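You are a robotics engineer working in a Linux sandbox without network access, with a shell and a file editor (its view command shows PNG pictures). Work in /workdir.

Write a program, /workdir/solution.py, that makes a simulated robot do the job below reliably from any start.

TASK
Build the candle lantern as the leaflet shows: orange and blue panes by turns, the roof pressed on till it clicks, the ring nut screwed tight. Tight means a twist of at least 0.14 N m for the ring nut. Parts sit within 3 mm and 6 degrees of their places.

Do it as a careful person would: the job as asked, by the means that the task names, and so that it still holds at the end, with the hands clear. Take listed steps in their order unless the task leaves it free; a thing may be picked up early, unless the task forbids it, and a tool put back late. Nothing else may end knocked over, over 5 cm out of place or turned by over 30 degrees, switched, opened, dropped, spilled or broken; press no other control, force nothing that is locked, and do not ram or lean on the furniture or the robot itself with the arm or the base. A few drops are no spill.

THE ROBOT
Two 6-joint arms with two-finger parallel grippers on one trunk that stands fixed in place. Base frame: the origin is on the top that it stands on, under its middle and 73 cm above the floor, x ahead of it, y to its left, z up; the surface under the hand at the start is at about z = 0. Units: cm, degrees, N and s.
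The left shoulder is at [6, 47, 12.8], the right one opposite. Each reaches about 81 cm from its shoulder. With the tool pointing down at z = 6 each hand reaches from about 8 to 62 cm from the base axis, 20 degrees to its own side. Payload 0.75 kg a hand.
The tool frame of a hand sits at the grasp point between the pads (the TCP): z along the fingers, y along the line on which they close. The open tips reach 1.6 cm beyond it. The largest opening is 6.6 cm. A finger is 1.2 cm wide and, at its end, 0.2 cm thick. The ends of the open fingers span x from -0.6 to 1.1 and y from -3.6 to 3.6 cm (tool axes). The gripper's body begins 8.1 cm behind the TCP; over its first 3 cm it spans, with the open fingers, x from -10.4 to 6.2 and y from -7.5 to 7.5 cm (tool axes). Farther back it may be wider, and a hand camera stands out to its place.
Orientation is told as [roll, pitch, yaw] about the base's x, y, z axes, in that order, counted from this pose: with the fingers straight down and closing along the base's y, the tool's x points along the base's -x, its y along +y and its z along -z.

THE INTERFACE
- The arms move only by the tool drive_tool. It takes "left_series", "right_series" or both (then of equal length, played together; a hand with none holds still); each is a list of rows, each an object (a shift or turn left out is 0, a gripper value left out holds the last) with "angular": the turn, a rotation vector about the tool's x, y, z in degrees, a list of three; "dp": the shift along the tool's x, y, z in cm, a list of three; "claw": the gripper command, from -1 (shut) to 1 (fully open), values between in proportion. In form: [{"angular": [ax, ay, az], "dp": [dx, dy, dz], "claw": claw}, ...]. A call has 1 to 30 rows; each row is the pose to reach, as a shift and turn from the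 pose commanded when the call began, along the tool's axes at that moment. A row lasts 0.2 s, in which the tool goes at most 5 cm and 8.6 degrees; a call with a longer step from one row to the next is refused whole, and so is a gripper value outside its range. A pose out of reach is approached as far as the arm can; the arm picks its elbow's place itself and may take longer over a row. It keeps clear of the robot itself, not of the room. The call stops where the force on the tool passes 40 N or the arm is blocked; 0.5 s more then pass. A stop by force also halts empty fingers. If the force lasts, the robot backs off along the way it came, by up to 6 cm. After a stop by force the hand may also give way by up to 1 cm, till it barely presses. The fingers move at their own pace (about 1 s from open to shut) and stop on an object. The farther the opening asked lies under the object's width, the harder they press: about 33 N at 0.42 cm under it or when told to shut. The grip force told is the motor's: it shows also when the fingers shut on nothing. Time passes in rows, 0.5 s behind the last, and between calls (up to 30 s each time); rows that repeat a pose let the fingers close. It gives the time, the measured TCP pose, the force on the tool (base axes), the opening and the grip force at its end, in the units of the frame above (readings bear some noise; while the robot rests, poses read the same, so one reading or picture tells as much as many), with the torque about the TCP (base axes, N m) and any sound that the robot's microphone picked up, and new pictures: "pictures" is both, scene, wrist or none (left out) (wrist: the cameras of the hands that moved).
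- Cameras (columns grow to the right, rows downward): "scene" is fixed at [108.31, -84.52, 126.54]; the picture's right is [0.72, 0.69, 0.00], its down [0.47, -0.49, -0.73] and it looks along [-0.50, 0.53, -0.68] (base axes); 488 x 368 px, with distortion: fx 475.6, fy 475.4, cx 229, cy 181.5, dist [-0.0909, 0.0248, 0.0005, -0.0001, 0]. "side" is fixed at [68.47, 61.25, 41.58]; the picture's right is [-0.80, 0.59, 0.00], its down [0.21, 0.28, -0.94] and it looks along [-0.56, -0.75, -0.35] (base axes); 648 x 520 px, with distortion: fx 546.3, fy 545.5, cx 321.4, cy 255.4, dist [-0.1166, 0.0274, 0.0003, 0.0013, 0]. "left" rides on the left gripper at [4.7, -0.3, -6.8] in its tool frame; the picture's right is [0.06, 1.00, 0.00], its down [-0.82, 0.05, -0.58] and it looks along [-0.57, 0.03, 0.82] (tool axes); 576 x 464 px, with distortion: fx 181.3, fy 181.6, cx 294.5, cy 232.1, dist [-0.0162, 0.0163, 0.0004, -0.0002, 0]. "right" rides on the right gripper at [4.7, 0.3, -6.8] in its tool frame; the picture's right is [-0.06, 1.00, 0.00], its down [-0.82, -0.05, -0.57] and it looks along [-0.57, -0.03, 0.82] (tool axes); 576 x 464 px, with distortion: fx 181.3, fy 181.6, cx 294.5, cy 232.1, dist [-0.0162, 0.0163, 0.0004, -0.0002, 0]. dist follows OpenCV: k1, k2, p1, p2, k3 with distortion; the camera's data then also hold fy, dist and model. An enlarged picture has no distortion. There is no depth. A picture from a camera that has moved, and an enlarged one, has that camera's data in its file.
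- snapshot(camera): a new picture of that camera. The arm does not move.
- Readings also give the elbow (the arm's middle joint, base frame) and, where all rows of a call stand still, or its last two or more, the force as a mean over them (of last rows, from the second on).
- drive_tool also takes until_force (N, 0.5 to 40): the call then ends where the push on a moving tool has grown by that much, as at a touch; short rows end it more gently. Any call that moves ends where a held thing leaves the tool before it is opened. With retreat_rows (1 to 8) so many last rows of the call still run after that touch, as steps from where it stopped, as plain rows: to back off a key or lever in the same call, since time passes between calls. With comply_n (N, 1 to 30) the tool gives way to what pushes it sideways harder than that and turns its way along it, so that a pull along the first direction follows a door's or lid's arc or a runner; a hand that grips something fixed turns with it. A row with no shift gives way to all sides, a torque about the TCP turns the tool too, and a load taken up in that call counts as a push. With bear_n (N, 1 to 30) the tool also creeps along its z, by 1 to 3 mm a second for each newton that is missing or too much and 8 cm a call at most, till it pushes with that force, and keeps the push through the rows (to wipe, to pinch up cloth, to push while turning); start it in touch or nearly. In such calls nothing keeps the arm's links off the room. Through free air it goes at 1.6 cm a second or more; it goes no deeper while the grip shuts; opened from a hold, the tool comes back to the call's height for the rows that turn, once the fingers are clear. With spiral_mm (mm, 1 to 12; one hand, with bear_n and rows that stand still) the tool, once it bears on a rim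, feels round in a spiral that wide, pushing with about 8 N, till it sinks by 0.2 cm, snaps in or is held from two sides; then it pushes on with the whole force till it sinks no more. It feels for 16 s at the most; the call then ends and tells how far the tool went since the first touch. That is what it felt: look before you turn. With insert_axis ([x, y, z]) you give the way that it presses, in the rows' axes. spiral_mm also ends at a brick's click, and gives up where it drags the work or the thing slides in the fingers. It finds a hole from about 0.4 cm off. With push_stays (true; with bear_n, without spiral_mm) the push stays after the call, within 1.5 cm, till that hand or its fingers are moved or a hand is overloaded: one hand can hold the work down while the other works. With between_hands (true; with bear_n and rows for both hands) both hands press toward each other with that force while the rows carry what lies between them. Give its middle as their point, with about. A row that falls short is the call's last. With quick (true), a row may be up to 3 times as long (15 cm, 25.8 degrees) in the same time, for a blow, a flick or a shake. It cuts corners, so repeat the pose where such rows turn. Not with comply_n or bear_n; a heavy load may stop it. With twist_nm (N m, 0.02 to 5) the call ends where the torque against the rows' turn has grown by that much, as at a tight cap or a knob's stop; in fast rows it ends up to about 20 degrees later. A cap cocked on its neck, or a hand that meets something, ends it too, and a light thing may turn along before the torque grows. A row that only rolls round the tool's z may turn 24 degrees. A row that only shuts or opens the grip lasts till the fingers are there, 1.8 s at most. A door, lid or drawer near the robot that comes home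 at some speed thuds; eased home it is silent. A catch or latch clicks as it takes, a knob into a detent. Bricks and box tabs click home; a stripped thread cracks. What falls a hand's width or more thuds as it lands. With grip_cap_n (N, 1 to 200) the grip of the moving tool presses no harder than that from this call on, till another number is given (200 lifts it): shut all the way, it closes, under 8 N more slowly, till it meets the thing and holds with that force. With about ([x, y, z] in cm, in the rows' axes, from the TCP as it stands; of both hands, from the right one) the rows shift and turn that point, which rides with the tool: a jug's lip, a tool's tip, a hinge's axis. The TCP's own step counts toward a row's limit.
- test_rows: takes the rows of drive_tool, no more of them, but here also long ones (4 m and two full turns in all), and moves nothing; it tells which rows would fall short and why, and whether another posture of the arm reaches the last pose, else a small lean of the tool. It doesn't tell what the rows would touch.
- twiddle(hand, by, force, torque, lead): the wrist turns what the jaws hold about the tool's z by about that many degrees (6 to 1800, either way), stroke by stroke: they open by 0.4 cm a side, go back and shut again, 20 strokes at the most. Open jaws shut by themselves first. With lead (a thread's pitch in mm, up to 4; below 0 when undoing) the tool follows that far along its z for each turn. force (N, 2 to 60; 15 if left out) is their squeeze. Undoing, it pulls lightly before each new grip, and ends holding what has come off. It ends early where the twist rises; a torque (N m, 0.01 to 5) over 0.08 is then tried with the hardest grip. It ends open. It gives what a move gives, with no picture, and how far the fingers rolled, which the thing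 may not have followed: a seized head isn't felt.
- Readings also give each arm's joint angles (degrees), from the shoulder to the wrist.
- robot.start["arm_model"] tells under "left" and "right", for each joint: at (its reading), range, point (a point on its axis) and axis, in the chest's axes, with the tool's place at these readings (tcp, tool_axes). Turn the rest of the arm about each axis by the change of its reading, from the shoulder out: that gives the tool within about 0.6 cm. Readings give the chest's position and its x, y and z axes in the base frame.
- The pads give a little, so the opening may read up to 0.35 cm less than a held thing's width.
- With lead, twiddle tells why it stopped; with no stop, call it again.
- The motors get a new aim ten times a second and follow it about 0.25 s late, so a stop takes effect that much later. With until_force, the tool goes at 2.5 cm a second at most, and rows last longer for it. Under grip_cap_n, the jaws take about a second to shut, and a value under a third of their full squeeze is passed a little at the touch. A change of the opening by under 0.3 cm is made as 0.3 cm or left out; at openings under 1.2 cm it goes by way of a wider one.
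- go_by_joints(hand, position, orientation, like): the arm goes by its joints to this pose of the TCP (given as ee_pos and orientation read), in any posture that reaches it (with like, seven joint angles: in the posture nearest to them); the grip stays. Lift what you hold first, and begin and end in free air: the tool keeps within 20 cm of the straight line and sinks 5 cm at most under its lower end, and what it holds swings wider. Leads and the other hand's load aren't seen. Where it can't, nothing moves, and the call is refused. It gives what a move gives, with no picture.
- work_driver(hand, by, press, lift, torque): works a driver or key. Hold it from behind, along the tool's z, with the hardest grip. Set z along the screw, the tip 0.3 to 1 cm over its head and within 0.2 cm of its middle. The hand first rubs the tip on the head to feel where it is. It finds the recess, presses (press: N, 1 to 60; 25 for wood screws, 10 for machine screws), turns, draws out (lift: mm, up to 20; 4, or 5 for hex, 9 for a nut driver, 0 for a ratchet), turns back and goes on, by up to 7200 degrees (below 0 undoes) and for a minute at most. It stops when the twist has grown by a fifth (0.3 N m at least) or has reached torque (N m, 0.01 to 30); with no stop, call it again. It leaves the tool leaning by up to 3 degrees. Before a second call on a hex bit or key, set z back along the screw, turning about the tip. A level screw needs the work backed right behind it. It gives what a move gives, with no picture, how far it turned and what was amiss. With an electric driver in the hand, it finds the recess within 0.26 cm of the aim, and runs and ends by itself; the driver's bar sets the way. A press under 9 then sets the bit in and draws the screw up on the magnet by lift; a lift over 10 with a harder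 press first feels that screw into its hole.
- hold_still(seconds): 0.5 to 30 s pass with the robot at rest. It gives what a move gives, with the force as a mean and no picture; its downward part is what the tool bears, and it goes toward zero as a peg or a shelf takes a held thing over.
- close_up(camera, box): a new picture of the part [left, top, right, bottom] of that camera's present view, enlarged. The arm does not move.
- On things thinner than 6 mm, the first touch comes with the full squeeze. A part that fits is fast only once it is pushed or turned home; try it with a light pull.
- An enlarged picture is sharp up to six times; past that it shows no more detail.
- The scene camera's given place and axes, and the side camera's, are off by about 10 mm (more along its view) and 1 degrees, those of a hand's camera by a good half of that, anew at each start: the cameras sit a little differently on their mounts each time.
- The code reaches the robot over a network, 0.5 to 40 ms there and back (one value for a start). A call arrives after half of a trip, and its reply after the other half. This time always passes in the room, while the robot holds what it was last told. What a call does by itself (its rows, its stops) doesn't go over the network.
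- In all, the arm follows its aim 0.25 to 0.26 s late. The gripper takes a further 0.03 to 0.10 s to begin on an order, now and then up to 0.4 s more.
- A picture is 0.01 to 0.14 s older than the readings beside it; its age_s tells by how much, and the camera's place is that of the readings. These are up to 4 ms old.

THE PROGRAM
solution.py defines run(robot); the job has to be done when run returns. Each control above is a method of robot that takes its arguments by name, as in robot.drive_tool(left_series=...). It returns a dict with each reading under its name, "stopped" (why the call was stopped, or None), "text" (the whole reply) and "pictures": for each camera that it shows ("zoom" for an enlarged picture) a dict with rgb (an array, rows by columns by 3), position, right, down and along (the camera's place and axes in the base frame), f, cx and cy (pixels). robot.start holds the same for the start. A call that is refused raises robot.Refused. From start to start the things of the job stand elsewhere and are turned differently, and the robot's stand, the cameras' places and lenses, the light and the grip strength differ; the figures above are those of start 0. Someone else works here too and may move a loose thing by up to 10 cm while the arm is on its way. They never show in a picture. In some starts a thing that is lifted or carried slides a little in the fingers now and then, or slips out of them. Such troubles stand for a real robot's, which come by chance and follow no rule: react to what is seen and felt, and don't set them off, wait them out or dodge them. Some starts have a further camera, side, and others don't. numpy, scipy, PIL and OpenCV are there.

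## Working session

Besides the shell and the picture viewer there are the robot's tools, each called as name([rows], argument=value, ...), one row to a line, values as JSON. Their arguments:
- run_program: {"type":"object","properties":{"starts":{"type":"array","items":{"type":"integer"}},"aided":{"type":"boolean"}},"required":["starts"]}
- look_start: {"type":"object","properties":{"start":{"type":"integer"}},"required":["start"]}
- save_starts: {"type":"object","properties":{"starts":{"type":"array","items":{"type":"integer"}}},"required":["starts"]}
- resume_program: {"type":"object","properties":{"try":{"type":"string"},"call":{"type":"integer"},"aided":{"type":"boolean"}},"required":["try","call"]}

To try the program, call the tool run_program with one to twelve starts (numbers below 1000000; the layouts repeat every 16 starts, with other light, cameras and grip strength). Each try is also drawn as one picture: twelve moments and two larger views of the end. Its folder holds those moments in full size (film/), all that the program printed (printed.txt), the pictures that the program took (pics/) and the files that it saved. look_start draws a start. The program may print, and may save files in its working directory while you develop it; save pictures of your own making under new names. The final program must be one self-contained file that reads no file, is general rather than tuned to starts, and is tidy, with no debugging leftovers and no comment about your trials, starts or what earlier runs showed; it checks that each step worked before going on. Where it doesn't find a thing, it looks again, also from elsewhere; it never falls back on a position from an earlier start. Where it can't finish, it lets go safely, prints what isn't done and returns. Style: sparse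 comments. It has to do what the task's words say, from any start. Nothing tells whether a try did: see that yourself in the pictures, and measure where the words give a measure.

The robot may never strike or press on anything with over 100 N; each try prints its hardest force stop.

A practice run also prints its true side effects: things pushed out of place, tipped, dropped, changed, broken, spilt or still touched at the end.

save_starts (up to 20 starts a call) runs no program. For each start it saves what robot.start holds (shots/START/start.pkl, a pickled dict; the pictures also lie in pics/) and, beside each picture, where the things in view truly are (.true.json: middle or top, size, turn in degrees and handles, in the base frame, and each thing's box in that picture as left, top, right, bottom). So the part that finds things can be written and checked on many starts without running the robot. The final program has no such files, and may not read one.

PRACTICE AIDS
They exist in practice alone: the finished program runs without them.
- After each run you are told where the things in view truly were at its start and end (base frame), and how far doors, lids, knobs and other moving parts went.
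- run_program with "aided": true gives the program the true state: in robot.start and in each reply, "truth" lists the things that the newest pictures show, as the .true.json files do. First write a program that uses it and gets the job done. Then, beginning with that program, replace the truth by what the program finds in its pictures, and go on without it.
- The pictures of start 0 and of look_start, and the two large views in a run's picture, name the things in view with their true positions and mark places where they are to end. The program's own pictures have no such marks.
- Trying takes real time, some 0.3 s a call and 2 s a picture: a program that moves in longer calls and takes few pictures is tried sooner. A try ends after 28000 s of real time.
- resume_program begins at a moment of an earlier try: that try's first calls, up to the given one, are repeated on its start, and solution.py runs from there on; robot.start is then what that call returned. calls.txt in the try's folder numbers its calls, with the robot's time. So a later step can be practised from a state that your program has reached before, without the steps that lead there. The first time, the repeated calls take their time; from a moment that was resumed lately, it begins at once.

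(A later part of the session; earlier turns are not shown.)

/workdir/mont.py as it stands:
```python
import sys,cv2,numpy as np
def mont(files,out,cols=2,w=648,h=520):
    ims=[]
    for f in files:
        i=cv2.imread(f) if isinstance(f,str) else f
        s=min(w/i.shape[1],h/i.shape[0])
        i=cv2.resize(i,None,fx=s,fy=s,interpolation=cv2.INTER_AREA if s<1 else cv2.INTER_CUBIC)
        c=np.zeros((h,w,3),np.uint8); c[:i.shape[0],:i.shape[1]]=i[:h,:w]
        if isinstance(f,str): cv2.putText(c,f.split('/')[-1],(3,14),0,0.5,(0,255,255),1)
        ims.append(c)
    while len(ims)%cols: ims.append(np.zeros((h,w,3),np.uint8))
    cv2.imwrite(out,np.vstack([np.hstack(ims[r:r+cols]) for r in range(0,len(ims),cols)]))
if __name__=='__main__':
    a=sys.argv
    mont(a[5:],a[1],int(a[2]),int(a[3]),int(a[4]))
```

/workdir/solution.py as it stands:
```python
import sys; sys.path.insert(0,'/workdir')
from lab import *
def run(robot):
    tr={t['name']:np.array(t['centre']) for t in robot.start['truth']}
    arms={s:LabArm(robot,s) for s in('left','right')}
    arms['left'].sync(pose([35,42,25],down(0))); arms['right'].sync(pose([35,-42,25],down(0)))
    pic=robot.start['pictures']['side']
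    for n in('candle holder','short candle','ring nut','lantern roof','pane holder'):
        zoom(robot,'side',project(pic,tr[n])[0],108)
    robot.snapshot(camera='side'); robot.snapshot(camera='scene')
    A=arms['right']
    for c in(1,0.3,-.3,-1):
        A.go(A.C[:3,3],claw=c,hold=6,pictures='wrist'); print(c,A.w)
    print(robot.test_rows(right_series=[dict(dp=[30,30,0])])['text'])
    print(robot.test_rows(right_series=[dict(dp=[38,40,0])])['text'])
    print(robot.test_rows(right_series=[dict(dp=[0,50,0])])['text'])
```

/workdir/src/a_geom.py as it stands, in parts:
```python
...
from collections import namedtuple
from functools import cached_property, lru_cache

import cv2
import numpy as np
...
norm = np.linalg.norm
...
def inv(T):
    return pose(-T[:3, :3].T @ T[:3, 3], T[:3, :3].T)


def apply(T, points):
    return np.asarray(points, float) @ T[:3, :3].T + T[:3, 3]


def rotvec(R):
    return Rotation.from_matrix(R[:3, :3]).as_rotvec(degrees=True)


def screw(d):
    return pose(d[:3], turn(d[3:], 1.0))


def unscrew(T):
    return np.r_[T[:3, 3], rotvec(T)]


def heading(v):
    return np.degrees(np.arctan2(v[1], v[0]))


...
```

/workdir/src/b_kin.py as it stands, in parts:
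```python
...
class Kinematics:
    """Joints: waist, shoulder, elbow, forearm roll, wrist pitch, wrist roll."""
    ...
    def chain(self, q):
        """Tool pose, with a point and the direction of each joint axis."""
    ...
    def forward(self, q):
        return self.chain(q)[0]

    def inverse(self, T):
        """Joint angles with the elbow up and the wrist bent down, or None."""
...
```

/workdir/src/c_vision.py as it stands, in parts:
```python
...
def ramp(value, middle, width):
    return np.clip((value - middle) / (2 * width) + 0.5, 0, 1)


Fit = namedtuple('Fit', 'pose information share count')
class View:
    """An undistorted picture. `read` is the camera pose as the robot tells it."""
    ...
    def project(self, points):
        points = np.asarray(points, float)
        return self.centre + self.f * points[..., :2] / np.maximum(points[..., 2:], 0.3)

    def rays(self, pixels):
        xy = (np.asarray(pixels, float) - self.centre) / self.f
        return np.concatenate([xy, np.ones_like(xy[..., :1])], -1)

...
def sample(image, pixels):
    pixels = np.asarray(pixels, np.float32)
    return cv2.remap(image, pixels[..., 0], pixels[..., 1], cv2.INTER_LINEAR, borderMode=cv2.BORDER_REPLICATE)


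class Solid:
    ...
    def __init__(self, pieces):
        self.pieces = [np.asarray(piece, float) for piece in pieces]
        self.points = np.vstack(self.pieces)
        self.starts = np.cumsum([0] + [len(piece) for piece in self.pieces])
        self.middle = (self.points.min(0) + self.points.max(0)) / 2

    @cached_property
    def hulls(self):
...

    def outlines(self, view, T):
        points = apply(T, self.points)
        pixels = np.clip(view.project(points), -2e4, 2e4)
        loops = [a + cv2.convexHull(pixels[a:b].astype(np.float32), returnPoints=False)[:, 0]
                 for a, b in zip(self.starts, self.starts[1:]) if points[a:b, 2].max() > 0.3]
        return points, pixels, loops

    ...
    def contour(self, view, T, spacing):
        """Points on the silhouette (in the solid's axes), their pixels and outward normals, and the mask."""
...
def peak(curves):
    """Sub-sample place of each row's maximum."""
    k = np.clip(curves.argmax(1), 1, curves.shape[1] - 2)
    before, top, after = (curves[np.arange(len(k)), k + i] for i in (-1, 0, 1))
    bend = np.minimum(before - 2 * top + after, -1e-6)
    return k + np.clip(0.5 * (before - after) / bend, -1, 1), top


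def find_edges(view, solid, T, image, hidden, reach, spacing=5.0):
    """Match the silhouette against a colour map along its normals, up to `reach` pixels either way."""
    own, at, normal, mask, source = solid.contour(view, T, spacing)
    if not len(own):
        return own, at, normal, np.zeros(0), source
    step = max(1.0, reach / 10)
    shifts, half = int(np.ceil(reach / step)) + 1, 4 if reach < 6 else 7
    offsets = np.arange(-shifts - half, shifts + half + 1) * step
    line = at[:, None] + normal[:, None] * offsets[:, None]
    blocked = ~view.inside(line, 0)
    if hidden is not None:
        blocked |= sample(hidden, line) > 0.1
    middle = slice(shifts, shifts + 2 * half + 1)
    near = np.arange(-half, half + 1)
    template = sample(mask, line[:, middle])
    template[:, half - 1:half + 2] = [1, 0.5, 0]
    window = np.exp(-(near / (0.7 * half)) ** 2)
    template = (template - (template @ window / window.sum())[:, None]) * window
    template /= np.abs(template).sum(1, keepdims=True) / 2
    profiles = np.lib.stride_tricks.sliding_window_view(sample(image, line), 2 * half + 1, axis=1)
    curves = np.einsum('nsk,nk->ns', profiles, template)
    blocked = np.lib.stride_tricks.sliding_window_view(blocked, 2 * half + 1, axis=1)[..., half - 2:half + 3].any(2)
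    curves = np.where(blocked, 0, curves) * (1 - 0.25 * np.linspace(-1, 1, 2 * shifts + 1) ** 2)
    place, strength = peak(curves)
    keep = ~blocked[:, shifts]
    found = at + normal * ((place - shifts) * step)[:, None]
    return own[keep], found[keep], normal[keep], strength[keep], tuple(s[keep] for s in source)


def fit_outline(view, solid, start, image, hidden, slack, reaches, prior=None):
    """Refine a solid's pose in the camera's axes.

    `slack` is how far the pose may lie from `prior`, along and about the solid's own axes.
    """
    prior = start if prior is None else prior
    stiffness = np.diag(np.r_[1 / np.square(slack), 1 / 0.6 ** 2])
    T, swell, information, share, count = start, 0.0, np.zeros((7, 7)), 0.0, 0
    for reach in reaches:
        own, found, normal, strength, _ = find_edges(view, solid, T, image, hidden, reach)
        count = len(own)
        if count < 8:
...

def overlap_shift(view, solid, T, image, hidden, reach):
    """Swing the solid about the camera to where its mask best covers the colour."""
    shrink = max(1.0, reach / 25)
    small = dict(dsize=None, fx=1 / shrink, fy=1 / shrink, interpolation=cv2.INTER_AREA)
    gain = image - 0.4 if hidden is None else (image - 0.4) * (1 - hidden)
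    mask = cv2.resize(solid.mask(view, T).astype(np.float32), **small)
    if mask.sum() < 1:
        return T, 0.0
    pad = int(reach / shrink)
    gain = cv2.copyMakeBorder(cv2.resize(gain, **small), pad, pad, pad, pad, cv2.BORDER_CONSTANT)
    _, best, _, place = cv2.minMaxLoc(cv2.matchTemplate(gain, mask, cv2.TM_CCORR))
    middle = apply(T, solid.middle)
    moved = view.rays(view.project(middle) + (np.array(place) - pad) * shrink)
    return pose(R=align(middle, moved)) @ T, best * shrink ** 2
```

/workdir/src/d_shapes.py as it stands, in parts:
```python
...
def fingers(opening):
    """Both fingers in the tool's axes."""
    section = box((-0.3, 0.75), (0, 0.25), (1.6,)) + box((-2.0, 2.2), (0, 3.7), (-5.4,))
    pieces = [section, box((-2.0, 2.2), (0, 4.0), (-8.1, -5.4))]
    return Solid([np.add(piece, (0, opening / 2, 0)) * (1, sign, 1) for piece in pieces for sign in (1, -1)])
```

View /workdir/start0/pics/000_scene.png

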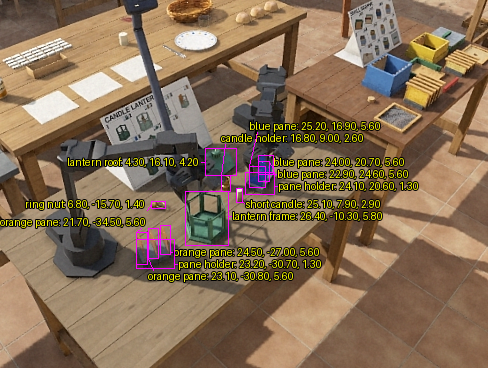

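View /workdir/start0/pics/000_side.png

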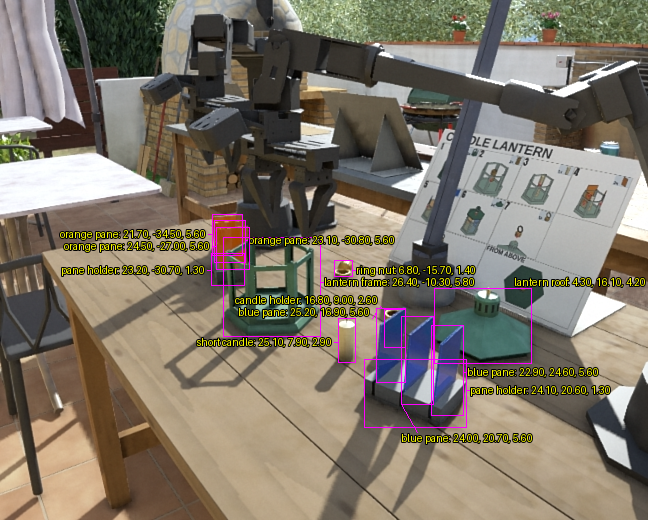

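```bash
cd /workdir && python -c "
import json,glob
for n in range(16):
    d={}
    for f in glob.glob(f'shots/{n}/pics/*.true.json'):
        t=json.load(open(f))
        if isinstance(t,dict): t=t.get('things',t)
        for x in t: d.setdefault(x['name'],x)
    if n==0: print(list(d.values())[:3], list(d))
    print(n,' '.join('%s(%.0f,%.0f,%.0f)'%(k.replace('lantern ','').replace('candle holder','H').replace('short candle','C').replace('ring nut','N').replace('pane holder','rack'),*v['centre'][:2],v.get('yaw',v.get('turn',0))) for k,v in d.items() if 'orange' not in k and 'blue' not in k))
"; cat runs/009_start1/calls.txt | head; ls runs/009_start1
```

```text
[{'name': 'lantern frame', 'centre': [26.4, -10.3, 5.8], 'size': [16.0, 13.9, 11.5], 'yaw': 89.0, 'tilt': 0, 'foot_top_z': [0.0, 11.5], 'box': [223, 237, 320, 336]}, {'name': 'candle holder', 'centre': [16.8, 9.0, 2.6], 'size': [3.2, 3.2, 5.2], 'yaw': -146.0, 'tilt': 0, 'foot_top_z': [0.0, 5.2], 'box': [384, 309, 405, 347]}, {'name': 'short candle', 'centre': [25.1, 7.9, 2.9], 'size': [2.2, 2.2, 5.8], 'yaw': 140.0, 'tilt': 0, 'foot_top_z': [0.0, 5.8], 'box': [338, 318, 355, 362]}] ['lantern frame', 'candle holder', 'short candle', 'orange pane', 'blue pane', 'lantern roof', 'ring nut', 'pane holder']
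0 frame(26,-10,89) H(17,9,-146) C(25,8,140) roof(4,16,95) N(7,-16,129) rack(24,21,106)
1 frame(15,-5,86) H(27,-19,-49) C(26,-1,-159) roof(6,17,88) N(18,-22,171) rack(24,20,127)
2 frame(23,0,170) H(25,-26,-91) C(27,14,65) roof(4,24,-92) N(9,-18,-51) rack(25,25,64)
3 frame(24,-7,-1) H(9,-12,0) C(31,7,-57) roof(4,16,179) N(15,-24,-23) rack(24,22,103)
4 frame(18,-0,-94) H(6,-24,57) C(26,14,-166) roof(-2,18,93) N(4,-15,96) rack(23,28,79)
5 frame(15,5,91) H(18,-10,155) C(29,6,14) roof(-1,21,90) N(10,-8,115) rack(27,29,100)
6 frame(28,-12,171) H(-8,-17,-171) C(25,2,125) roof(-3,15,92) N(14,3,147) rack(17,21,58)
7 frame(19,0,-83) H(14,-20,-16) C(31,2,-155) roof(-1,26,92) N(6,-11,26) rack(26,-20,100)
8 frame(26,2,-46) H(5,-24,36) C(13,23,-123) roof(-4,27,-5) N(10,2,-143) rack(21,25,96)
9 frame(28,-6,75) H(-5,-18,-134) C(31,9,-54) roof(-0,15,85) N(2,-17,-104) rack(22,-25,115)
10 frame(16,-3,98) H(-1,-27,-162) C(24,9,22) roof(4,18,89) N(10,-19,-89) rack(26,-22,90)
11 frame(23,-2,-147) H(5,-28,-85) C(17,16,80) roof(0,18,86) N(9,-18,6) rack(17,29,75)
12 frame(22,-5,171) H(16,-36,-108) C(14,10,-46) roof(5,26,96) N(8,-5,-33) rack(27,36,77)
13 frame(19,-1,-67) H(2,-26,-122) C(5,10,90) roof(1,22,89) N(5,-10,-142) rack(22,30,74)
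14 frame(17,-8,-88) H(5,-26,123) C(33,1,-116) roof(4,16,79) N(6,-16,-5) rack(31,17,76)
15 frame(27,-6,-55) H(27,-30,-81) C(19,14,107) roof(-1,22,89) N(2,-10,-121) rack(22,31,77)
1 1.9 s go_by_joints
2 3.5 s go_by_joints
3 3.5 s close_up
4 3.5 s close_up
5 3.6 s close_up
6 3.6 s close_up
7 3.7 s close_up
8 3.8 s snapshot
9 3.8 s snapshot
10 5.8 s drive_tool
calls.txt
film
film.png
pics
printed.txt
solution.py
```

```bash
cd /workdir && python -c "
import json,glob,pickle,numpy as np
for n in range(16):
    d={}
    for f in glob.glob(f'shots/{n}/pics/*.true.json'):
        t=json.load(open(f))
        if isinstance(t,dict): t=t.get('things',t)
        for x in t: d.setdefault(x['name'],x)
    s=pickle.load(open(f'shots/{n}/start.pkl','rb'))
    print(n,d['lantern frame']['foot_top_z'],[(k,v['centre'],v['size'],v['yaw'],v['tilt']) for k,v in d.items() if k not in('lantern frame', 'candle holder', 'short candle', 'orange pane', 'blue pane', 'lantern roof', 'ring nut', 'pane holder')],s['chest position'],s['left_ee_pos'],s['right_ee_pos'], list(s['pictures']))
print([k for k in s]); print(s['arm_model']['right'])
"; cat runs/006_start0/solution.py | head -50; head -c 1500 runs/006_start0/printed.txt
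```

```text
0 [0.0, 11.5] [] [0.0, 0.01, 12.79] [34.49, 8.09, 22.44] [30.16, -18.55, 25.5] ['scene', 'right', 'left', 'side']
1 [0.0, 11.5] [] [-0.01, 0.01, 12.81] [34.64, 7.67, 25.47] [29.65, -19.42, 30.22] ['scene', 'right', 'left', 'side']
2 [0.0, 11.5] [] [-0.0, -0.01, 12.81] [30.06, 18.84, 29.95] [33.15, -12.52, 22.49] ['scene', 'right', 'left', 'side']
3 [0.0, 11.5] [] [0.01, 0.02, 12.79] [33.96, 10.19, 22.5] [29.69, -19.39, 28.8] ['scene', 'right', 'left', 'side']
4 [0.0, 11.5] [] [0.0, 0.02, 12.79] [38.97, 33.55, 22.62] [35.16, -4.32, 22.41] ['scene', 'right', 'left', 'side']
5 [0.0, 11.5] [] [-0.0, 0.0, 12.79] [35.22, 22.64, 22.53] [35.24, -3.2, 22.24] ['scene', 'right', 'left', 'side']
6 [0.0, 11.5] [] [-0.01, -0.0, 12.8] [32.99, 12.94, 22.45] [31.96, -15.32, 22.6] ['scene', 'right', 'left', 'side']
7 [0.0, 11.5] [] [-0.01, -0.02, 12.81] [35.96, 21.33, 22.51] [34.96, -5.82, 22.34] ['scene', 'right', 'left', 'side']
8 [0.0, 11.5] [] [0.01, -0.01, 12.79] [26.87, 23.15, 32.4] [35.14, -4.7, 22.33] ['scene', 'right', 'left', 'side']
9 [0.0, 11.5] [] [0.01, 0.01, 12.8] [33.9, 10.32, 22.46] [32.05, -14.97, 25.44] ['scene', 'right', 'left', 'side']
10 [0.0, 11.5] [] [0.01, 0.0, 12.79] [31.4, 16.54, 26.36] [34.36, -8.61, 22.39] ['scene', 'right', 'left', 'side']
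11 [0.0, 11.5] [] [0.02, -0.0, 12.81] [33.88, 24.57, 22.62] [33.77, -10.63, 22.44] ['scene', 'right', 'left', 'side']
12 [0.0, 11.5] [] [0.0, 0.02, 12.81] [33.04, 25.71, 22.62] [34.96, -5.75, 22.36] ['scene', 'right', 'left', 'side']
13 [0.0, 11.5] [] [-0.01, -0.01, 12.81] [29.71, 19.35, 29.06] [28.12, -6.87, 27.3] ['scene', 'right', 'left', 'side']
14 [0.0, 11.5] [] [-0.02, 0.0, 12.8] [34.12, 9.58, 22.44] [34.96, -23.05, 22.61] ['scene', 'right', 'left', 'side']
15 [0.0, 11.5] [] [0.01, -0.03, 12.8] [34.24, 24.06, 22.68] [35.12, -4.86, 22.42] ['scene', 'right', 'left', 'side']
['stopped', 'text', 'clock', 'left_ee_pos', 'left_orientation', 'left_wrist_force', 'left_torque', 'left_grip_width', 'left_gripper_force', 'left_joint angles', 'left_elbow', 'right_ee_pos', 'right_orientation', 'right_wrist_force', 'right_torque', 'right_grip_width', 'right_gripper_force', 'right_joint angles', 'right_elbow', 'chest position', 'chest axes', 'pictures', 'arm_model']
{'at': [55.39, 37.61, 0.0, 33.99, 0.01, 109.18, 55.26], 'range': [[-175.0, 175.0], [-104.0, 70.0], [0.0, 0.0], [2.0, 178.0], [-175.0, 175.0], [-105.0, 126.0], [-175.0, 175.0]], 'point': [[6.0, -47.0, -4.8], [6.0, -47.0, 0.0], [6.0, -47.0, 0.0], [19.08, -28.05, 20.14], [29.86, -12.43, 26.45], [35.25, -4.62, 29.61], [35.17, -4.74, 19.13]], 'axis': [[0.0, 0.0, 1.0], [-0.823, 0.568, 0.0], [0.0, 0.0, 0.0], [-0.823, 0.568, 0.0], [0.539, 0.7809, 0.3157], [-0.823, 0.568, 0.0001], [-0.0078, -0.0111, -0.9999]], 'slides': [False, False, False, False, False, False, False], 'tcp': [35.1, -4.84, 9.63], 'tool_axes': [[-1.0, -0.0015, 0.007], [-0.0016, 0.9999, -0.0111], [-0.007, -0.0111, -0.9999]]}
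import sys; sys.path.insert(0,'/workdir')
from lab import *
def run(robot):
    log=[]
    A=LabArm(robot,'right')
    r=A.sync(pose([28,-25,22],down(0)))
    q0=A.K.inverse(A.C)
    for j in range(6):
        st=0.05 if j not in(1,2) else 0.1
        for s in list(np.arange(0,26))+list(np.arange(26,-1,-1)):
            q=q0.copy(); q[j]+=s*st; A.rows([A.K.forward(q)]*1)
            log.append(np.r_[j,q-q0,A.q-q0,A.j-q0])
    np.save('log.npy',np.array(log))
```

```bash
cd /workdir && python mont.py tmp/m1.png 3 432 347 shots/6/pics/000_side.png shots/9/pics/000_side.png shots/10/pics/000_side.png shots/6/pics/000_scene.png shots/9/pics/000_scene.png shots/13/pics/000_scene.png; grep -l -i leaflet -r shots runs --include=*.json --include=*.txt | head
```

```text
(no output)
```

View /workdir/tmp/m1.png

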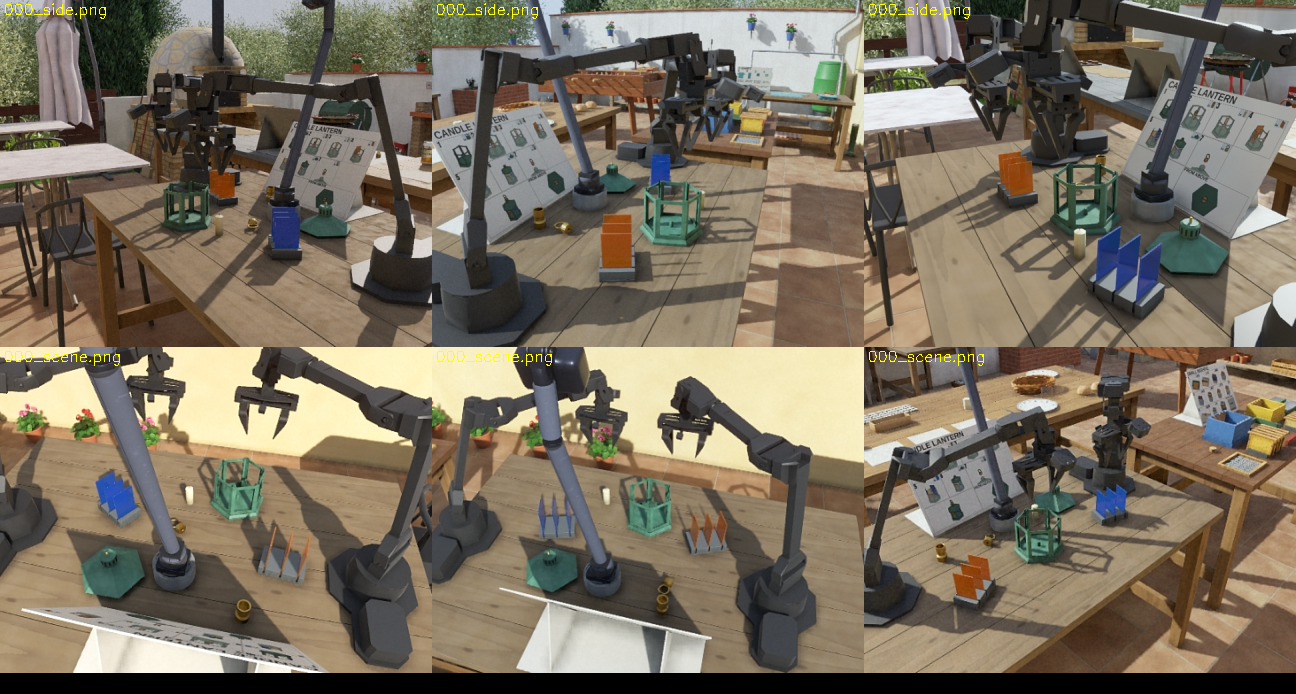

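```bash
cd /workdir
python - <<'EOF'
import re
s=open('src/a_geom.py').read()
s=s.replace('''def heading(v):''','''def adjoint(T):
    """Takes a small shift and turn in T's own axes to the axes that T is given in."""
    R = T[:3, :3]
    return np.block([[R, np.radians(np.cross(T[:3, 3], R.T).T)], [np.zeros((3, 3)), R]])


def heading(v):''')
s=s.replace('''from functools import cached_property, lru_cache
''','''from functools import cached_property, lru_cache
from itertools import product
''')
open('src/a_geom.py','w').write(s)

s=open('src/c_vision.py').read()
a=s.index('def find_edges'); b=s.index('def overlap_shift')
s=s[:a]+'''def find_edges(view, solid, T, image, hidden, reach, spacing=5.0):
    """Match the silhouette against a colour map along its normals, up to `reach` pixels either way."""
    own, at, normal, mask, source = solid.contour(view, T, spacing)
    if not len(own):
        return own, at, normal, np.zeros(0), source
    step = max(1.0, reach / 10)
    shifts, half = int(np.ceil(reach / step)) + 1, 4 if reach < 6 else 7
    offsets = np.arange(-shifts - half, shifts + half + 1) * step
    line = at[:, None] + normal[:, None] * offsets[:, None]
    depth = apply(T, own)[:, 2, None, None]
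    beside = view.rays(at[:, None] + normal[:, None] * np.array([[-3.0], [3.0]]) * step) * depth
    keep = ~hidden(beside.reshape(-1, 3)).reshape(-1, 2).any(1)
    near = np.arange(-half, half + 1)
    template = sample(mask, line[:, shifts:shifts + 2 * half + 1])
    template[:, half - 1:half + 2] = [1, 0.5, 0]
    window = np.exp(-(near / (0.7 * half)) ** 2)
    template = (template - (template @ window / window.sum())[:, None]) * window
    template /= np.abs(template).sum(1, keepdims=True) / 2
    profiles = np.lib.stride_tricks.sliding_window_view(sample(image, line), 2 * half + 1, axis=1)
    curves = np.einsum('nsk,nk->ns', profiles, template) * (1 - 0.25 * np.linspace(-1, 1, 2 * shifts + 1) ** 2)
    place, strength = peak(curves)
    found = at + normal * ((place - shifts) * step)[:, None]
    return own[keep], found[keep], normal[keep], strength[keep], tuple(s[keep] for s in source)


def fit_outline(view, solid, start, image, hidden, prior, spread, reach):
    """Refine a solid's pose in the camera's axes; `spread` is the prior's covariance in the solid's own axes."""
    stiffness = np.eye(7) / 0.6 ** 2
    stiffness[:6, :6] = np.linalg.inv(spread)
    T, swell = start, 0.0
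    for reach in np.r_[np.geomspace(max(reach, 4), 3, 2 + int(2.5 * np.log(max(reach, 4) / 3))), 3]:
        own, found, normal, strength, _ = find_edges(view, solid, T, image, hidden, reach)
        count = len(own)
        if count < 8:
            return Fit(T, np.zeros((6, 6)), 0.0, count)
        trust = ramp(strength, 0.3, 0.15) * min(1.0, 80 / count)
        scale = max(0.8, reach / 4)
        for _ in range(4):
            seen = apply(T, own)
            miss = ((found - view.project(seen)) * normal).sum(1) - swell
            slope = view.f / seen[:, 2:] * np.c_[normal, -(normal * seen[:, :2]).sum(1) / seen[:, 2]] @ T[:3, :3]
            J = np.c_[slope, np.radians(np.cross(own, slope)), np.ones(count)]
            weight = trust / (scale ** 2 + miss ** 2)
            information = J.T @ (J * weight[:, None])
            offset = np.r_[unscrew(inv(prior) @ T), swell]
            step = np.linalg.solve(information + stiffness, J.T @ (weight * miss) - stiffness @ offset)
            T, swell = T @ screw(step[:6]), swell + step[6]
    share = np.mean((strength > 0.25) & (np.abs(miss) < 1.8))
    shared = information[6, :6]
    return Fit(T, information[:6, :6] - np.outer(shared, shared) / (information + stiffness)[6, 6], share, count)


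'''+s[b:]
s=s.replace('''    def outlines(self, view, T):''','''    def hides(self, eye, points):
        """Which of the points lie behind the solid as seen from `eye`."""
        planes, starts = self.planes
        first, last = planes[:, :3] @ eye + planes[:, 3], points @ planes[:, :3].T + planes[:, 3]
        crossing = first / np.where(first == last, 1e-9, first - last)
        enter = np.where(first > 0, np.where(last < first, crossing, 2), 0)
        leave = np.where((first <= 0) & (last > 0), crossing, 1)
        return (np.maximum.reduceat(enter, starts, axis=1) < np.minimum.reduceat(leave, starts, axis=1)).any(1)

    def outlines(self, view, T):''')
s=s.replace('''        self.middle = (self.points.min(0) + self.points.max(0)) / 2
''','''        self.middle = (self.points.min(0) + self.points.max(0)) / 2
        self.radius = norm(self.points - self.middle, axis=1).max()
''')
s=s.replace('''def overlap_shift(view, solid, T, image, hidden, reach):''','''def overlap_shift(view, solid, T, image, reach):''')
s=s.replace('''    gain = image - 0.4 if hidden is None else (image - 0.4) * (1 - hidden)
''','')
s=s.replace("cv2.resize(gain, **small)","cv2.resize(image - 0.4, **small)")
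open('src/c_vision.py','w').write(s)
EOF
cat > src/e_belief.py <<'EOF'


# ---------------------------------------------------------------- what is known, and how well

class Unknown:
    """Six estimated numbers: a pose, or the offsets of an arm's joints."""

    def __init__(self, belief, value, spread):
        self.belief, self.value = belief, value
        self.span = slice(6 * len(belief.unknowns), 6 * len(belief.unknowns) + 6)
        belief.unknowns.append(self)
        belief.covariance = np.pad(belief.covariance, (0, 6))
        self.loosen(spread)

    def shift(self, step):
        self.value = self.value + step if self.value.ndim == 1 else self.value @ screw(step)

    def loosen(self, spread, axes=np.eye(3), keep=1.0):
        """Add doubt along and about `axes` (columns, in its own axes); `keep` scales what was there."""
        covariance, both = self.belief.covariance, np.kron(np.eye(2), axes)
        covariance[self.span] *= keep
        covariance[:, self.span] *= keep
        covariance[self.span, self.span] += both @ np.diag(np.square(spread)) @ both.T

    def jacobian(self, twists):
        J = np.zeros((6, len(self.belief.covariance)))
        J[:, self.span] = twists
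        return J


class Belief:
    """A Kalman filter over the arms' calibration and the poses of the things."""

    def __init__(self):
        self.unknowns, self.covariance = [], np.zeros((0, 0))

    def predict(self, eye, thing):
        """A thing's pose in a camera's axes, its covariance and its Jacobian. Both come as (pose, Jacobian)."""
        H = adjoint(inv(thing[0])) @ (thing[1] - eye[1])
        return inv(eye[0]) @ thing[0], H @ self.covariance @ H.T + 1e-6 * np.eye(6), H

    def update(self, H, spread, shift, information):
        gain = self.covariance @ H.T
        step = gain @ np.linalg.solve(spread, shift)
        self.covariance -= gain @ np.linalg.solve(np.eye(6) + information @ spread, information) @ gain.T
        self.covariance = (self.covariance + self.covariance.T) / 2
        for unknown in self.unknowns:
            unknown.shift(step[unknown.span])


class Thing:
    """A part or a rack. Its pose is kept relative to its parent: the table (None), a hand or another thing."""

    def __init__(self, belief, name, colour, shape, bulk):
        self.name, self.colour, self.shape, self.bulk = name, colour, shape, bulk
        self.place, self.parent, self.found = Unknown(belief, np.eye(4), np.zeros(6)), None, False

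    @property
    def pose(self):
        return self.place.value if self.parent is None else self.parent.pose @ self.place.value

    def linearised(self):
        T = self.pose
        J = self.place.jacobian(adjoint(T))
        return T, J if self.parent is None else J + self.parent.linearised()[1]

    def put(self, parent, T, spread):
        self.parent, self.place.value, self.found = parent, T, True
        self.doubt(spread, keep=0.0)

    def doubt(self, spread, keep=1.0):
        """The spread is given in the parent's axes."""
        self.place.loosen(spread, self.place.value[:3, :3].T, keep)
EOF
cat > src/f_hand.py <<'EOF'


# ---------------------------------------------------------------- one arm with its hand and camera

OPEN = 6.6
JOINT_DOUBT = np.array([1.2, 0.5, 0.5, 2.5, 2.0, 2.2])
MOUNT_DOUBT = np.array([0.4, 0.4, 0.4, 0.5, 0.5, 0.5])
WOBBLE = np.array([0.05, 0.05, 0.05, 0.12, 0.12, 0.12])
STOP_SCATTER = np.array([0.06, 0.22, 0.12, 0.12, 0.12, 0.15])


class Trouble(Exception):
    """A step did not go as meant."""


class Hand:
    """Joint angles are those that the robot reads; poses are the calibrated ones."""

    def __init__(self, robot, side, belief):
        self.robot, self.side, self.sign = robot, side, 1 if side == 'left' else -1
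        self.arm = Kinematics((6, 47 * self.sign, 12.8))
        self.offsets = Unknown(belief, np.zeros(6), JOINT_DOUBT)
        self.mount = Unknown(belief, np.eye(4), MOUNT_DOUBT)
        self.wobble = Unknown(belief, np.eye(4), WOBBLE)
        self.held, self.claw, self.q = None, 1.0, None
        self.take(robot.start)
        self.aim, self.slack = self.q.copy(), np.zeros(6)
        self.lens = inv(self.arm.forward(self.q)) @ View(robot.start['pictures'][side]).read

    def take(self, reply):
        angles = Rotation.from_euler('xyz', reply[self.side + '_orientation'], degrees=True)
        T = pose(reply[self.side + '_ee_pos'], angles.as_matrix() @ DOWN)
        joints = np.array(reply[self.side + '_joint angles'])[[0, 1, 3, 4, 5, 6]]
        joints = joints * [-self.sign, 1, 1, -self.sign, 1, -self.sign]
        q = self.arm.inverse(T)
        self.stand(q if q is not None and np.abs(q - joints).max() < 1 else joints)
        self.opening = reply[self.side + '_grip_width']
        self.force, self.torque = np.array(reply[self.side + '_wrist_force']), np.array(reply[self.side + '_torque'])

    def stand(self, q):
        """What calibration leaves unexplained fades as the arm leaves a posture."""
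        if self.q is not None:
            keep = np.exp(-norm(q - self.q) / 25)
            self.wobble.value = screw(keep * unscrew(self.wobble.value))
            self.wobble.loosen(WOBBLE * np.sqrt(1 - keep ** 2), keep=keep)
        self.q = q

    def pose_at(self, q):
        return self.arm.forward(q + self.offsets.value) @ self.wobble.value

    @property
    def pose(self):
        return self.pose_at(self.q)

    def twists(self, q):
        _, points, axes = self.arm.chain(q + self.offsets.value)
        return np.c_[np.radians(np.cross(points, axes)), axes].T

    def linearised(self, q=None):
        q = self.q if q is None else q
        T = self.pose_at(q)
        return T, self.offsets.jacobian(self.twists(q)) + self.wobble.jacobian(adjoint(T))

    def eye(self, q=None):
        T, J = self.linearised(q)
        T = T @ self.lens @ self.mount.value
        return T, J + self.mount.jacobian(adjoint(T))

    def joints_for(self, T, bend=16.0):
        """Joint angles for a pose, or None if it is too near a joint's end or a singular posture."""
        q = self.arm.inverse(T @ inv(self.wobble.value))
        if q is None:
            return None
        q = q - self.offsets.value
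        inside = (q > JOINT_RANGE[:, 0] + 4).all() and (q < JOINT_RANGE[:, 1] - 4).all()
        return q if inside and q[2] > UPPER_ARM_LEAN + bend and q[4] > 18 else None

    def line(self, start, end, step=1.0):
        """Joint angles along a straight move, or None."""
        d = unscrew(inv(start) @ end)
        shares = np.linspace(0, 1, 2 + int(max(norm(d[:3]), norm(d[3:]) / 5) / step))
        path = [self.joints_for(start @ screw(d * s), bend=10.0) for s in shares]
        if any(q is None for q in path) or np.abs(np.diff(path, axis=0)).max() > 40:
            return None
        return np.array(path)

    def body(self, q=None, opening=None):
        """The hand's and the forearm's solids with their poses."""
        q = self.q if q is None else q
        T, points, axes = self.arm.chain(q + self.offsets.value)
        forearm = pose(points[3], np.c_[axes[3], axes[2], np.cross(axes[3], axes[2])])
        return [(fingers(round(self.opening if opening is None else opening, 1)), T), (PALM, T), (FOREARM_BULK, forearm)]

    def command_for(self, q, way):
        """Soft joints sag and stick: the command that brings them to q when they move this way (-1, 0, 1)."""
        points = self.arm.chain(q)[1] - self.arm.shoulder
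        load = 0.075 * norm(points[2, :2]) + 0.105 * norm(points[3, :2])
        sag = np.array([0, 0.35 + 0.176 * load, 0.265, 0, 0.06, 0])
        friction = np.array([0.13, 0.575 + 0.084 * load, 0.485, 0.18, 0.26, 0.24])
        return q - sag + friction * way

    def send(self, commands, **options):
        """Play joint commands as rows of tool poses."""
        commands = [np.asarray(q, float) for q in commands]
        while commands:
            origin, rows, last = inv(self.arm.forward(self.aim)), [], self.aim
            while commands and len(rows) < 30:
                step = unscrew(inv(self.arm.forward(last)) @ self.arm.forward(commands[0]))
                if norm(step[:3]) > 4.8 or norm(step[3:]) > 8.0:
                    commands.insert(0, (last + commands[0]) / 2)
                    continue
                d = unscrew(origin @ self.arm.forward(commands[0]))
                if norm(d[3:]) > 150:
                    break
                rows.append({'dp': d[:3].tolist(), 'angular': d[3:].tolist(), 'claw': self.claw})
                last = commands.pop(0)
            reply = self.robot.drive_tool(**{self.side + '_series': rows}, **options)
            self.aim = last
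            self.take(reply)
            if reply['stopped']:
                self.aim = self.command_for(self.q, 0)
                raise Trouble(f"the {self.side} arm was stopped: {reply['stopped']}")
        return reply

    def synchronise(self):
        """Make the commanded pose known again. The hand must be in free air."""
        q = self.command_for(self.q, 0)
        T = self.arm.forward(q)
        angles = Rotation.from_matrix(T[:3, :3] @ DOWN).as_euler('xyz', degrees=True)
        self.take(self.robot.go_by_joints(hand=self.side, position=T[:3, 3].tolist(), orientation=angles.tolist()))
        self.aim = q

    def follow(self, path, speed=3.5):
        """Go along joint waypoints, easing in and out; speed is in cm a row."""
        path = np.vstack([self.q, path])
        path = np.vstack([np.linspace(a, b, 2 + int(np.abs(b - a).max() / 4))[:-1] for a, b in zip(path, path[1:])]
                         + [path[-1]])
        poses = [self.arm.forward(q) for q in path]
        steps = np.array([unscrew(inv(a) @ b) for a, b in zip(poses, poses[1:])])
        rows = np.max([norm(steps[:, :3], axis=1) / speed, norm(steps[:, 3:], axis=1) / 7.5,
                       np.abs(np.diff(path, axis=0)).max(1) / 10], axis=0)
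        marks = np.r_[0, np.cumsum(rows + 1e-6)]
        count = int(marks[-1]) + 3
        pace = np.cumsum(np.minimum(np.minimum(np.arange(1, count + 1), np.arange(count, 0, -1)), 2.5))
        commands, anchor, way = [], self.q, np.zeros(6)
        for mark in pace / pace[-1] * marks[-1]:
            q = np.array([np.interp(mark, marks, column) for column in path.T])
            moved = np.abs(q - anchor) > 0.08
            way, anchor = np.where(moved, np.sign(q - anchor), way), np.where(moved, q, anchor)
            commands.append(self.command_for(q, way))
        self.send(commands + commands[-1:])

    def slide(self, T, speed=1.5):
        path = self.line(self.pose, T)
        if path is None:
            raise Trouble(f'the {self.side} arm cannot reach')
        self.follow(path[1:], speed)

    def settle(self, T, tip=(0, 0, 0), tolerance=(0.05, 0.05, 0.25, 0.8, 0.8, 0.8), tries=12):
        """Nudge as few joints as will do, till the point `tip` of the hand is where the pose T puts it."""
        extra = np.zeros((6, 2))
        for _ in range(tries):
            here = apply(self.pose, tip)
            error = np.r_[apply(T, tip) - here, rotvec(T @ inv(self.pose))] / tolerance
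            if norm(error) < 1.5:
                return True
            J = adjoint(pose(-here)) @ self.twists(self.q) / np.array(tolerance)[:, None]
            best, step = np.inf, None
            for chosen in map(np.array, product((False, True), repeat=6)):
                if chosen.any():
                    trial = np.zeros(6)
                    A = J[:, chosen]
                    trial[chosen] = np.linalg.solve(A.T @ A + 0.05 * np.eye(chosen.sum()), A.T @ error)
                    trial = np.sign(trial) * np.maximum(np.abs(trial), 1.5 * STOP_SCATTER)
                    cost = norm(error - J @ trial) ** 2 + 0.5 * norm(A * STOP_SCATTER[chosen]) ** 2
                    if cost < best:
                        best, step = cost, trial
            before, way, side = self.q, np.sign(step), (step > 0).astype(int)
            self.send([self.command_for(before + step, way) + way * extra[range(6), side]] * 2)
            gone = (self.q - before) * way
            short = np.where(gone < 0.04, np.minimum(np.abs(step), STOP_SCATTER), 0.6 * (np.abs(step) - gone))
            extra[range(6), side] += np.where(way != 0, np.clip(short, -0.4, 0.4), 0)
        return False

    def grip(self, opening, force=200):
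        self.claw = float(np.clip(opening / 3.3 - 1, -1, 1))
        self.send([self.command_for(self.q, 0)] * 2, grip_cap_n=force)
        for _ in range(4):
            before = self.opening
            self.send([self.aim] * 2)
            if abs(self.opening - before) < 0.03:
                break

    def look(self, points=None):
        """A picture, enlarged to show these points if any are given."""
        if points is None:
            return self.view(self.robot.snapshot(camera=self.side)['pictures'][self.side])
        camera = self.robot.start['pictures'][self.side]
        size, centre = np.array(camera['rgb'].shape[1::-1]), np.array([camera['cx'], camera['cy']])
        seen = apply(inv(self.eye()[0]), points)
        pixels = np.clip(centre + camera['f'] * seen[:, :2] / np.maximum(seen[:, 2:], 0.5), 0, size)
        half = size / 2 * np.clip(((np.ptp(pixels, axis=0) + 16) / size).max(), 1 / 6, 0.95)
        middle = np.clip((pixels.min(0) + pixels.max(0)) / 2, half, size - half)
        box = np.r_[middle - half, middle + half].round().astype(int).tolist()
        return self.view(self.robot.close_up(camera=self.side, box=box)['pictures']['zoom'])

    def view(self, picture):
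        view = View(picture)
        view.hand, view.q = self, self.q
        self.lens = inv(self.arm.forward(self.q)) @ view.read
        return view
EOF
python - <<'EOF'
import pickle
L=pickle.load(open('/workdir/runs/008_start7/log.pkl','rb')); print(type(L),len(L)); l=L[0] if isinstance(L,list) else L; print(type(l), l.keys() if hasattr(l,'keys') else l)
EOF
ls runs/008_start7/pics | head -5; cat runs/008_start7/pics/001_zoom.json 2>/dev/null| head -c 800; cat runs/008_start7/solution.py
```

```text
<class 'tuple'> 2
<class 'tuple'> ({'name': 'lantern frame', 'centre': [19.0, 0.2, 5.8], 'size': [16.0, 13.9, 11.5], 'yaw': -83.0, 'tilt': 0, 'foot_top_z': [0.0, 11.5]}, [{'side': 'right', 'pic': {'position': array([19.78, -1.12, 27.98]), 'right': array([-0.9678,  0.2485,  0.0392]), 'down': array([0.2032, 0.6807, 0.7039]), 'along': array([ 0.1482,  0.6891, -0.7093]), 'f': 367.5, 'cx': 291.8, 'cy': 467.2, 'age_s': 0.044, 'rgb': array([[[172, 150, 119],
        [169, 147, 116],
        [168, 146, 114],
        ...,
        [ 86,  88,  84],
        [ 84,  86,  82],
        [ 86,  88,  83]],

       [[167, 146, 115],
        [167, 145, 114],
        [166, 145, 114],
        ...,
        [ 84,  86,  82],
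        [ 84,  85,  83],
        [ 85,  85,  83]],

       [[166, 145, 112],
        [167, 145, 113],
        [166, 145, 113],
        ...,
        [ 84,  86,  82],
        [ 85,  86,  83],
        [ 86,  85,  85]],

       ...,

       [[ 79,  77,  74],
        [ 78,  76,  73],
        [ 77,  76,  73],
        ...,
        [ 53,  45,  32],
        [ 52,  44,  30],
        [ 54,  44,  31]],

       [[ 77,  77,  74],
        [ 77,  76,  74],
        [ 77,  75,  73],
        ...,
        [ 52,  44,  31],
        [ 52,  43,  30],
        [ 53,  44,  32]],

       [[ 77,  77,  73],
        [ 78,  77,  74],
        [ 78,  77,  75],
        ...,
        [ 53,  45,  31],
        [ 54,  45,  32],
        [ 53,  44,  31]]], shape=(461, 576, 3), dtype=uint8)}, 'T': array([[-1.93086878e-01, -9.81172476e-01,  4.24606176e-03,
         2.09100000e+01],
       [-9.66305430e-01,  1.90908310e-01,  1.72649452e-01,
         4.66000000e+00],
       [-1.70209499e-01,  2.92333512e-02, -9.84974181e-01,
         2.19900000e+01],
       [ 0.00000000e+00,  0.00000000e+00,  0.00000000e+00,
         1.00000000e+00]]), 'j': array([72.9, 32.8, 44. ,  2.7, 93.7, -5.6]), 'cmd': array([[-1.87544880e-01, -9.82247156e-01,  4.17642472e-03,
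         2.07550162e+01],
       [-9.64145842e-01,  1.84898092e-01,  1.90356223e-01,
         4.78015331e+00],
       [-1.87749071e-01,  3.16736524e-02, -9.81706201e-01,
         2.28114881e+01],
       [ 0.00000000e+00,  0.00000000e+00,  0.00000000e+00,
         1.00000000e+00]]), 'M': array([[-5.98085538e-02, -8.16201587e-01, -5.74752472e-01,
         4.64986379e+00],
       [ 9.98274289e-01, -4.89380749e-02, -3.44139855e-02,
         1.96418688e-01],
       [-1.73768688e-05, -5.75789652e-01,  8.17596969e-01,
        -6.84259355e+00],
       [ 0.00000000e+00,  0.00000000e+00,  0.00000000e+00,
         1.00000000e+00]]), 'stopped': None}, {'side': 'right', 'pic': {'position': array([20.01, -5.61, 28.76]), 'right': array([ 0.316 ,  0.9398, -0.1301]), 'down': array([ 0.8696, -0.2321,  0.4357]), 'along': array([ 0.3793, -0.2508, -0.8907]), 'f': 448.2, 'cx': 108.0, 'cy': 518.7, 'age_s': 0.043, 'rgb': array([[[ 89,  72,  19],
        [ 99,  79,  27],
        [ 97,  75,  24],
        ...,
        [172, 150, 124],
        [170, 150, 122],
        [169, 149, 121]],

       [[102,  81,  28],
        [ 98,  76,  23],
        [ 98,  76,  24],
        ...,
        [171, 150, 122],
        [170, 149, 120],
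        [169, 148, 119]],

       [[104,  80,  26],
        [ 97,  74,  21],
        [ 98,  76,  23],
        ...,
        [170, 149, 120],
        [171, 150, 121],
        [172, 151, 122]],

       ...,

       [[134,  71,  39],
        [134,  71,  39],
        [132,  69,  38],
        ...,
        [ 83,  82,  82],
        [ 84,  83,  82],
        [ 84,  83,  82]],

       [[134,  71,  39],
        [134,  70,  38],
        [132,  68,  36],
        ...,
        [ 83,  82,  81],
        [ 83,  82,  81],
        [ 84,  83,  82]],

       [[135,  71,  38],
        [134,  71,  38],
        [133,  71,  38],
        ...,
        [ 82,  81,  81],
        [ 83,  81,  80],
        [ 83,  83,  82]]], shape=(461, 576, 3), dtype=uint8)}, 'T': array([[-0.94691718,  0.25947029, -0.18979732, 23.03      ],
       [ 0.27689796,  0.95823756, -0.07147237, -7.57      ],
       [ 0.16332596, -0.1202329 , -0.9792184 , 21.31      ],
       [ 0.        ,  0.        ,  0.        ,  1.        ]]), 'j': array([ 63. ,  20.2,  66.1,   8.1, 102.4,  79.8]), 'cmd': array([[-0.94760421,  0.26560797, -0.17747866, 22.90100853],
       [ 0.27659376,  0.96015967, -0.03986591, -8.04856323],
       [ 0.15981915, -0.08686659, -0.98331685, 22.98485822],
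       [ 0.        ,  0.        ,  0.        ,  1.        ]]), 'M': array([[-5.98085538e-02, -8.16201587e-01, -5.74752472e-01,
         4.64986379e+00],
       [ 9.98274289e-01, -4.89380749e-02, -3.44139855e-02,
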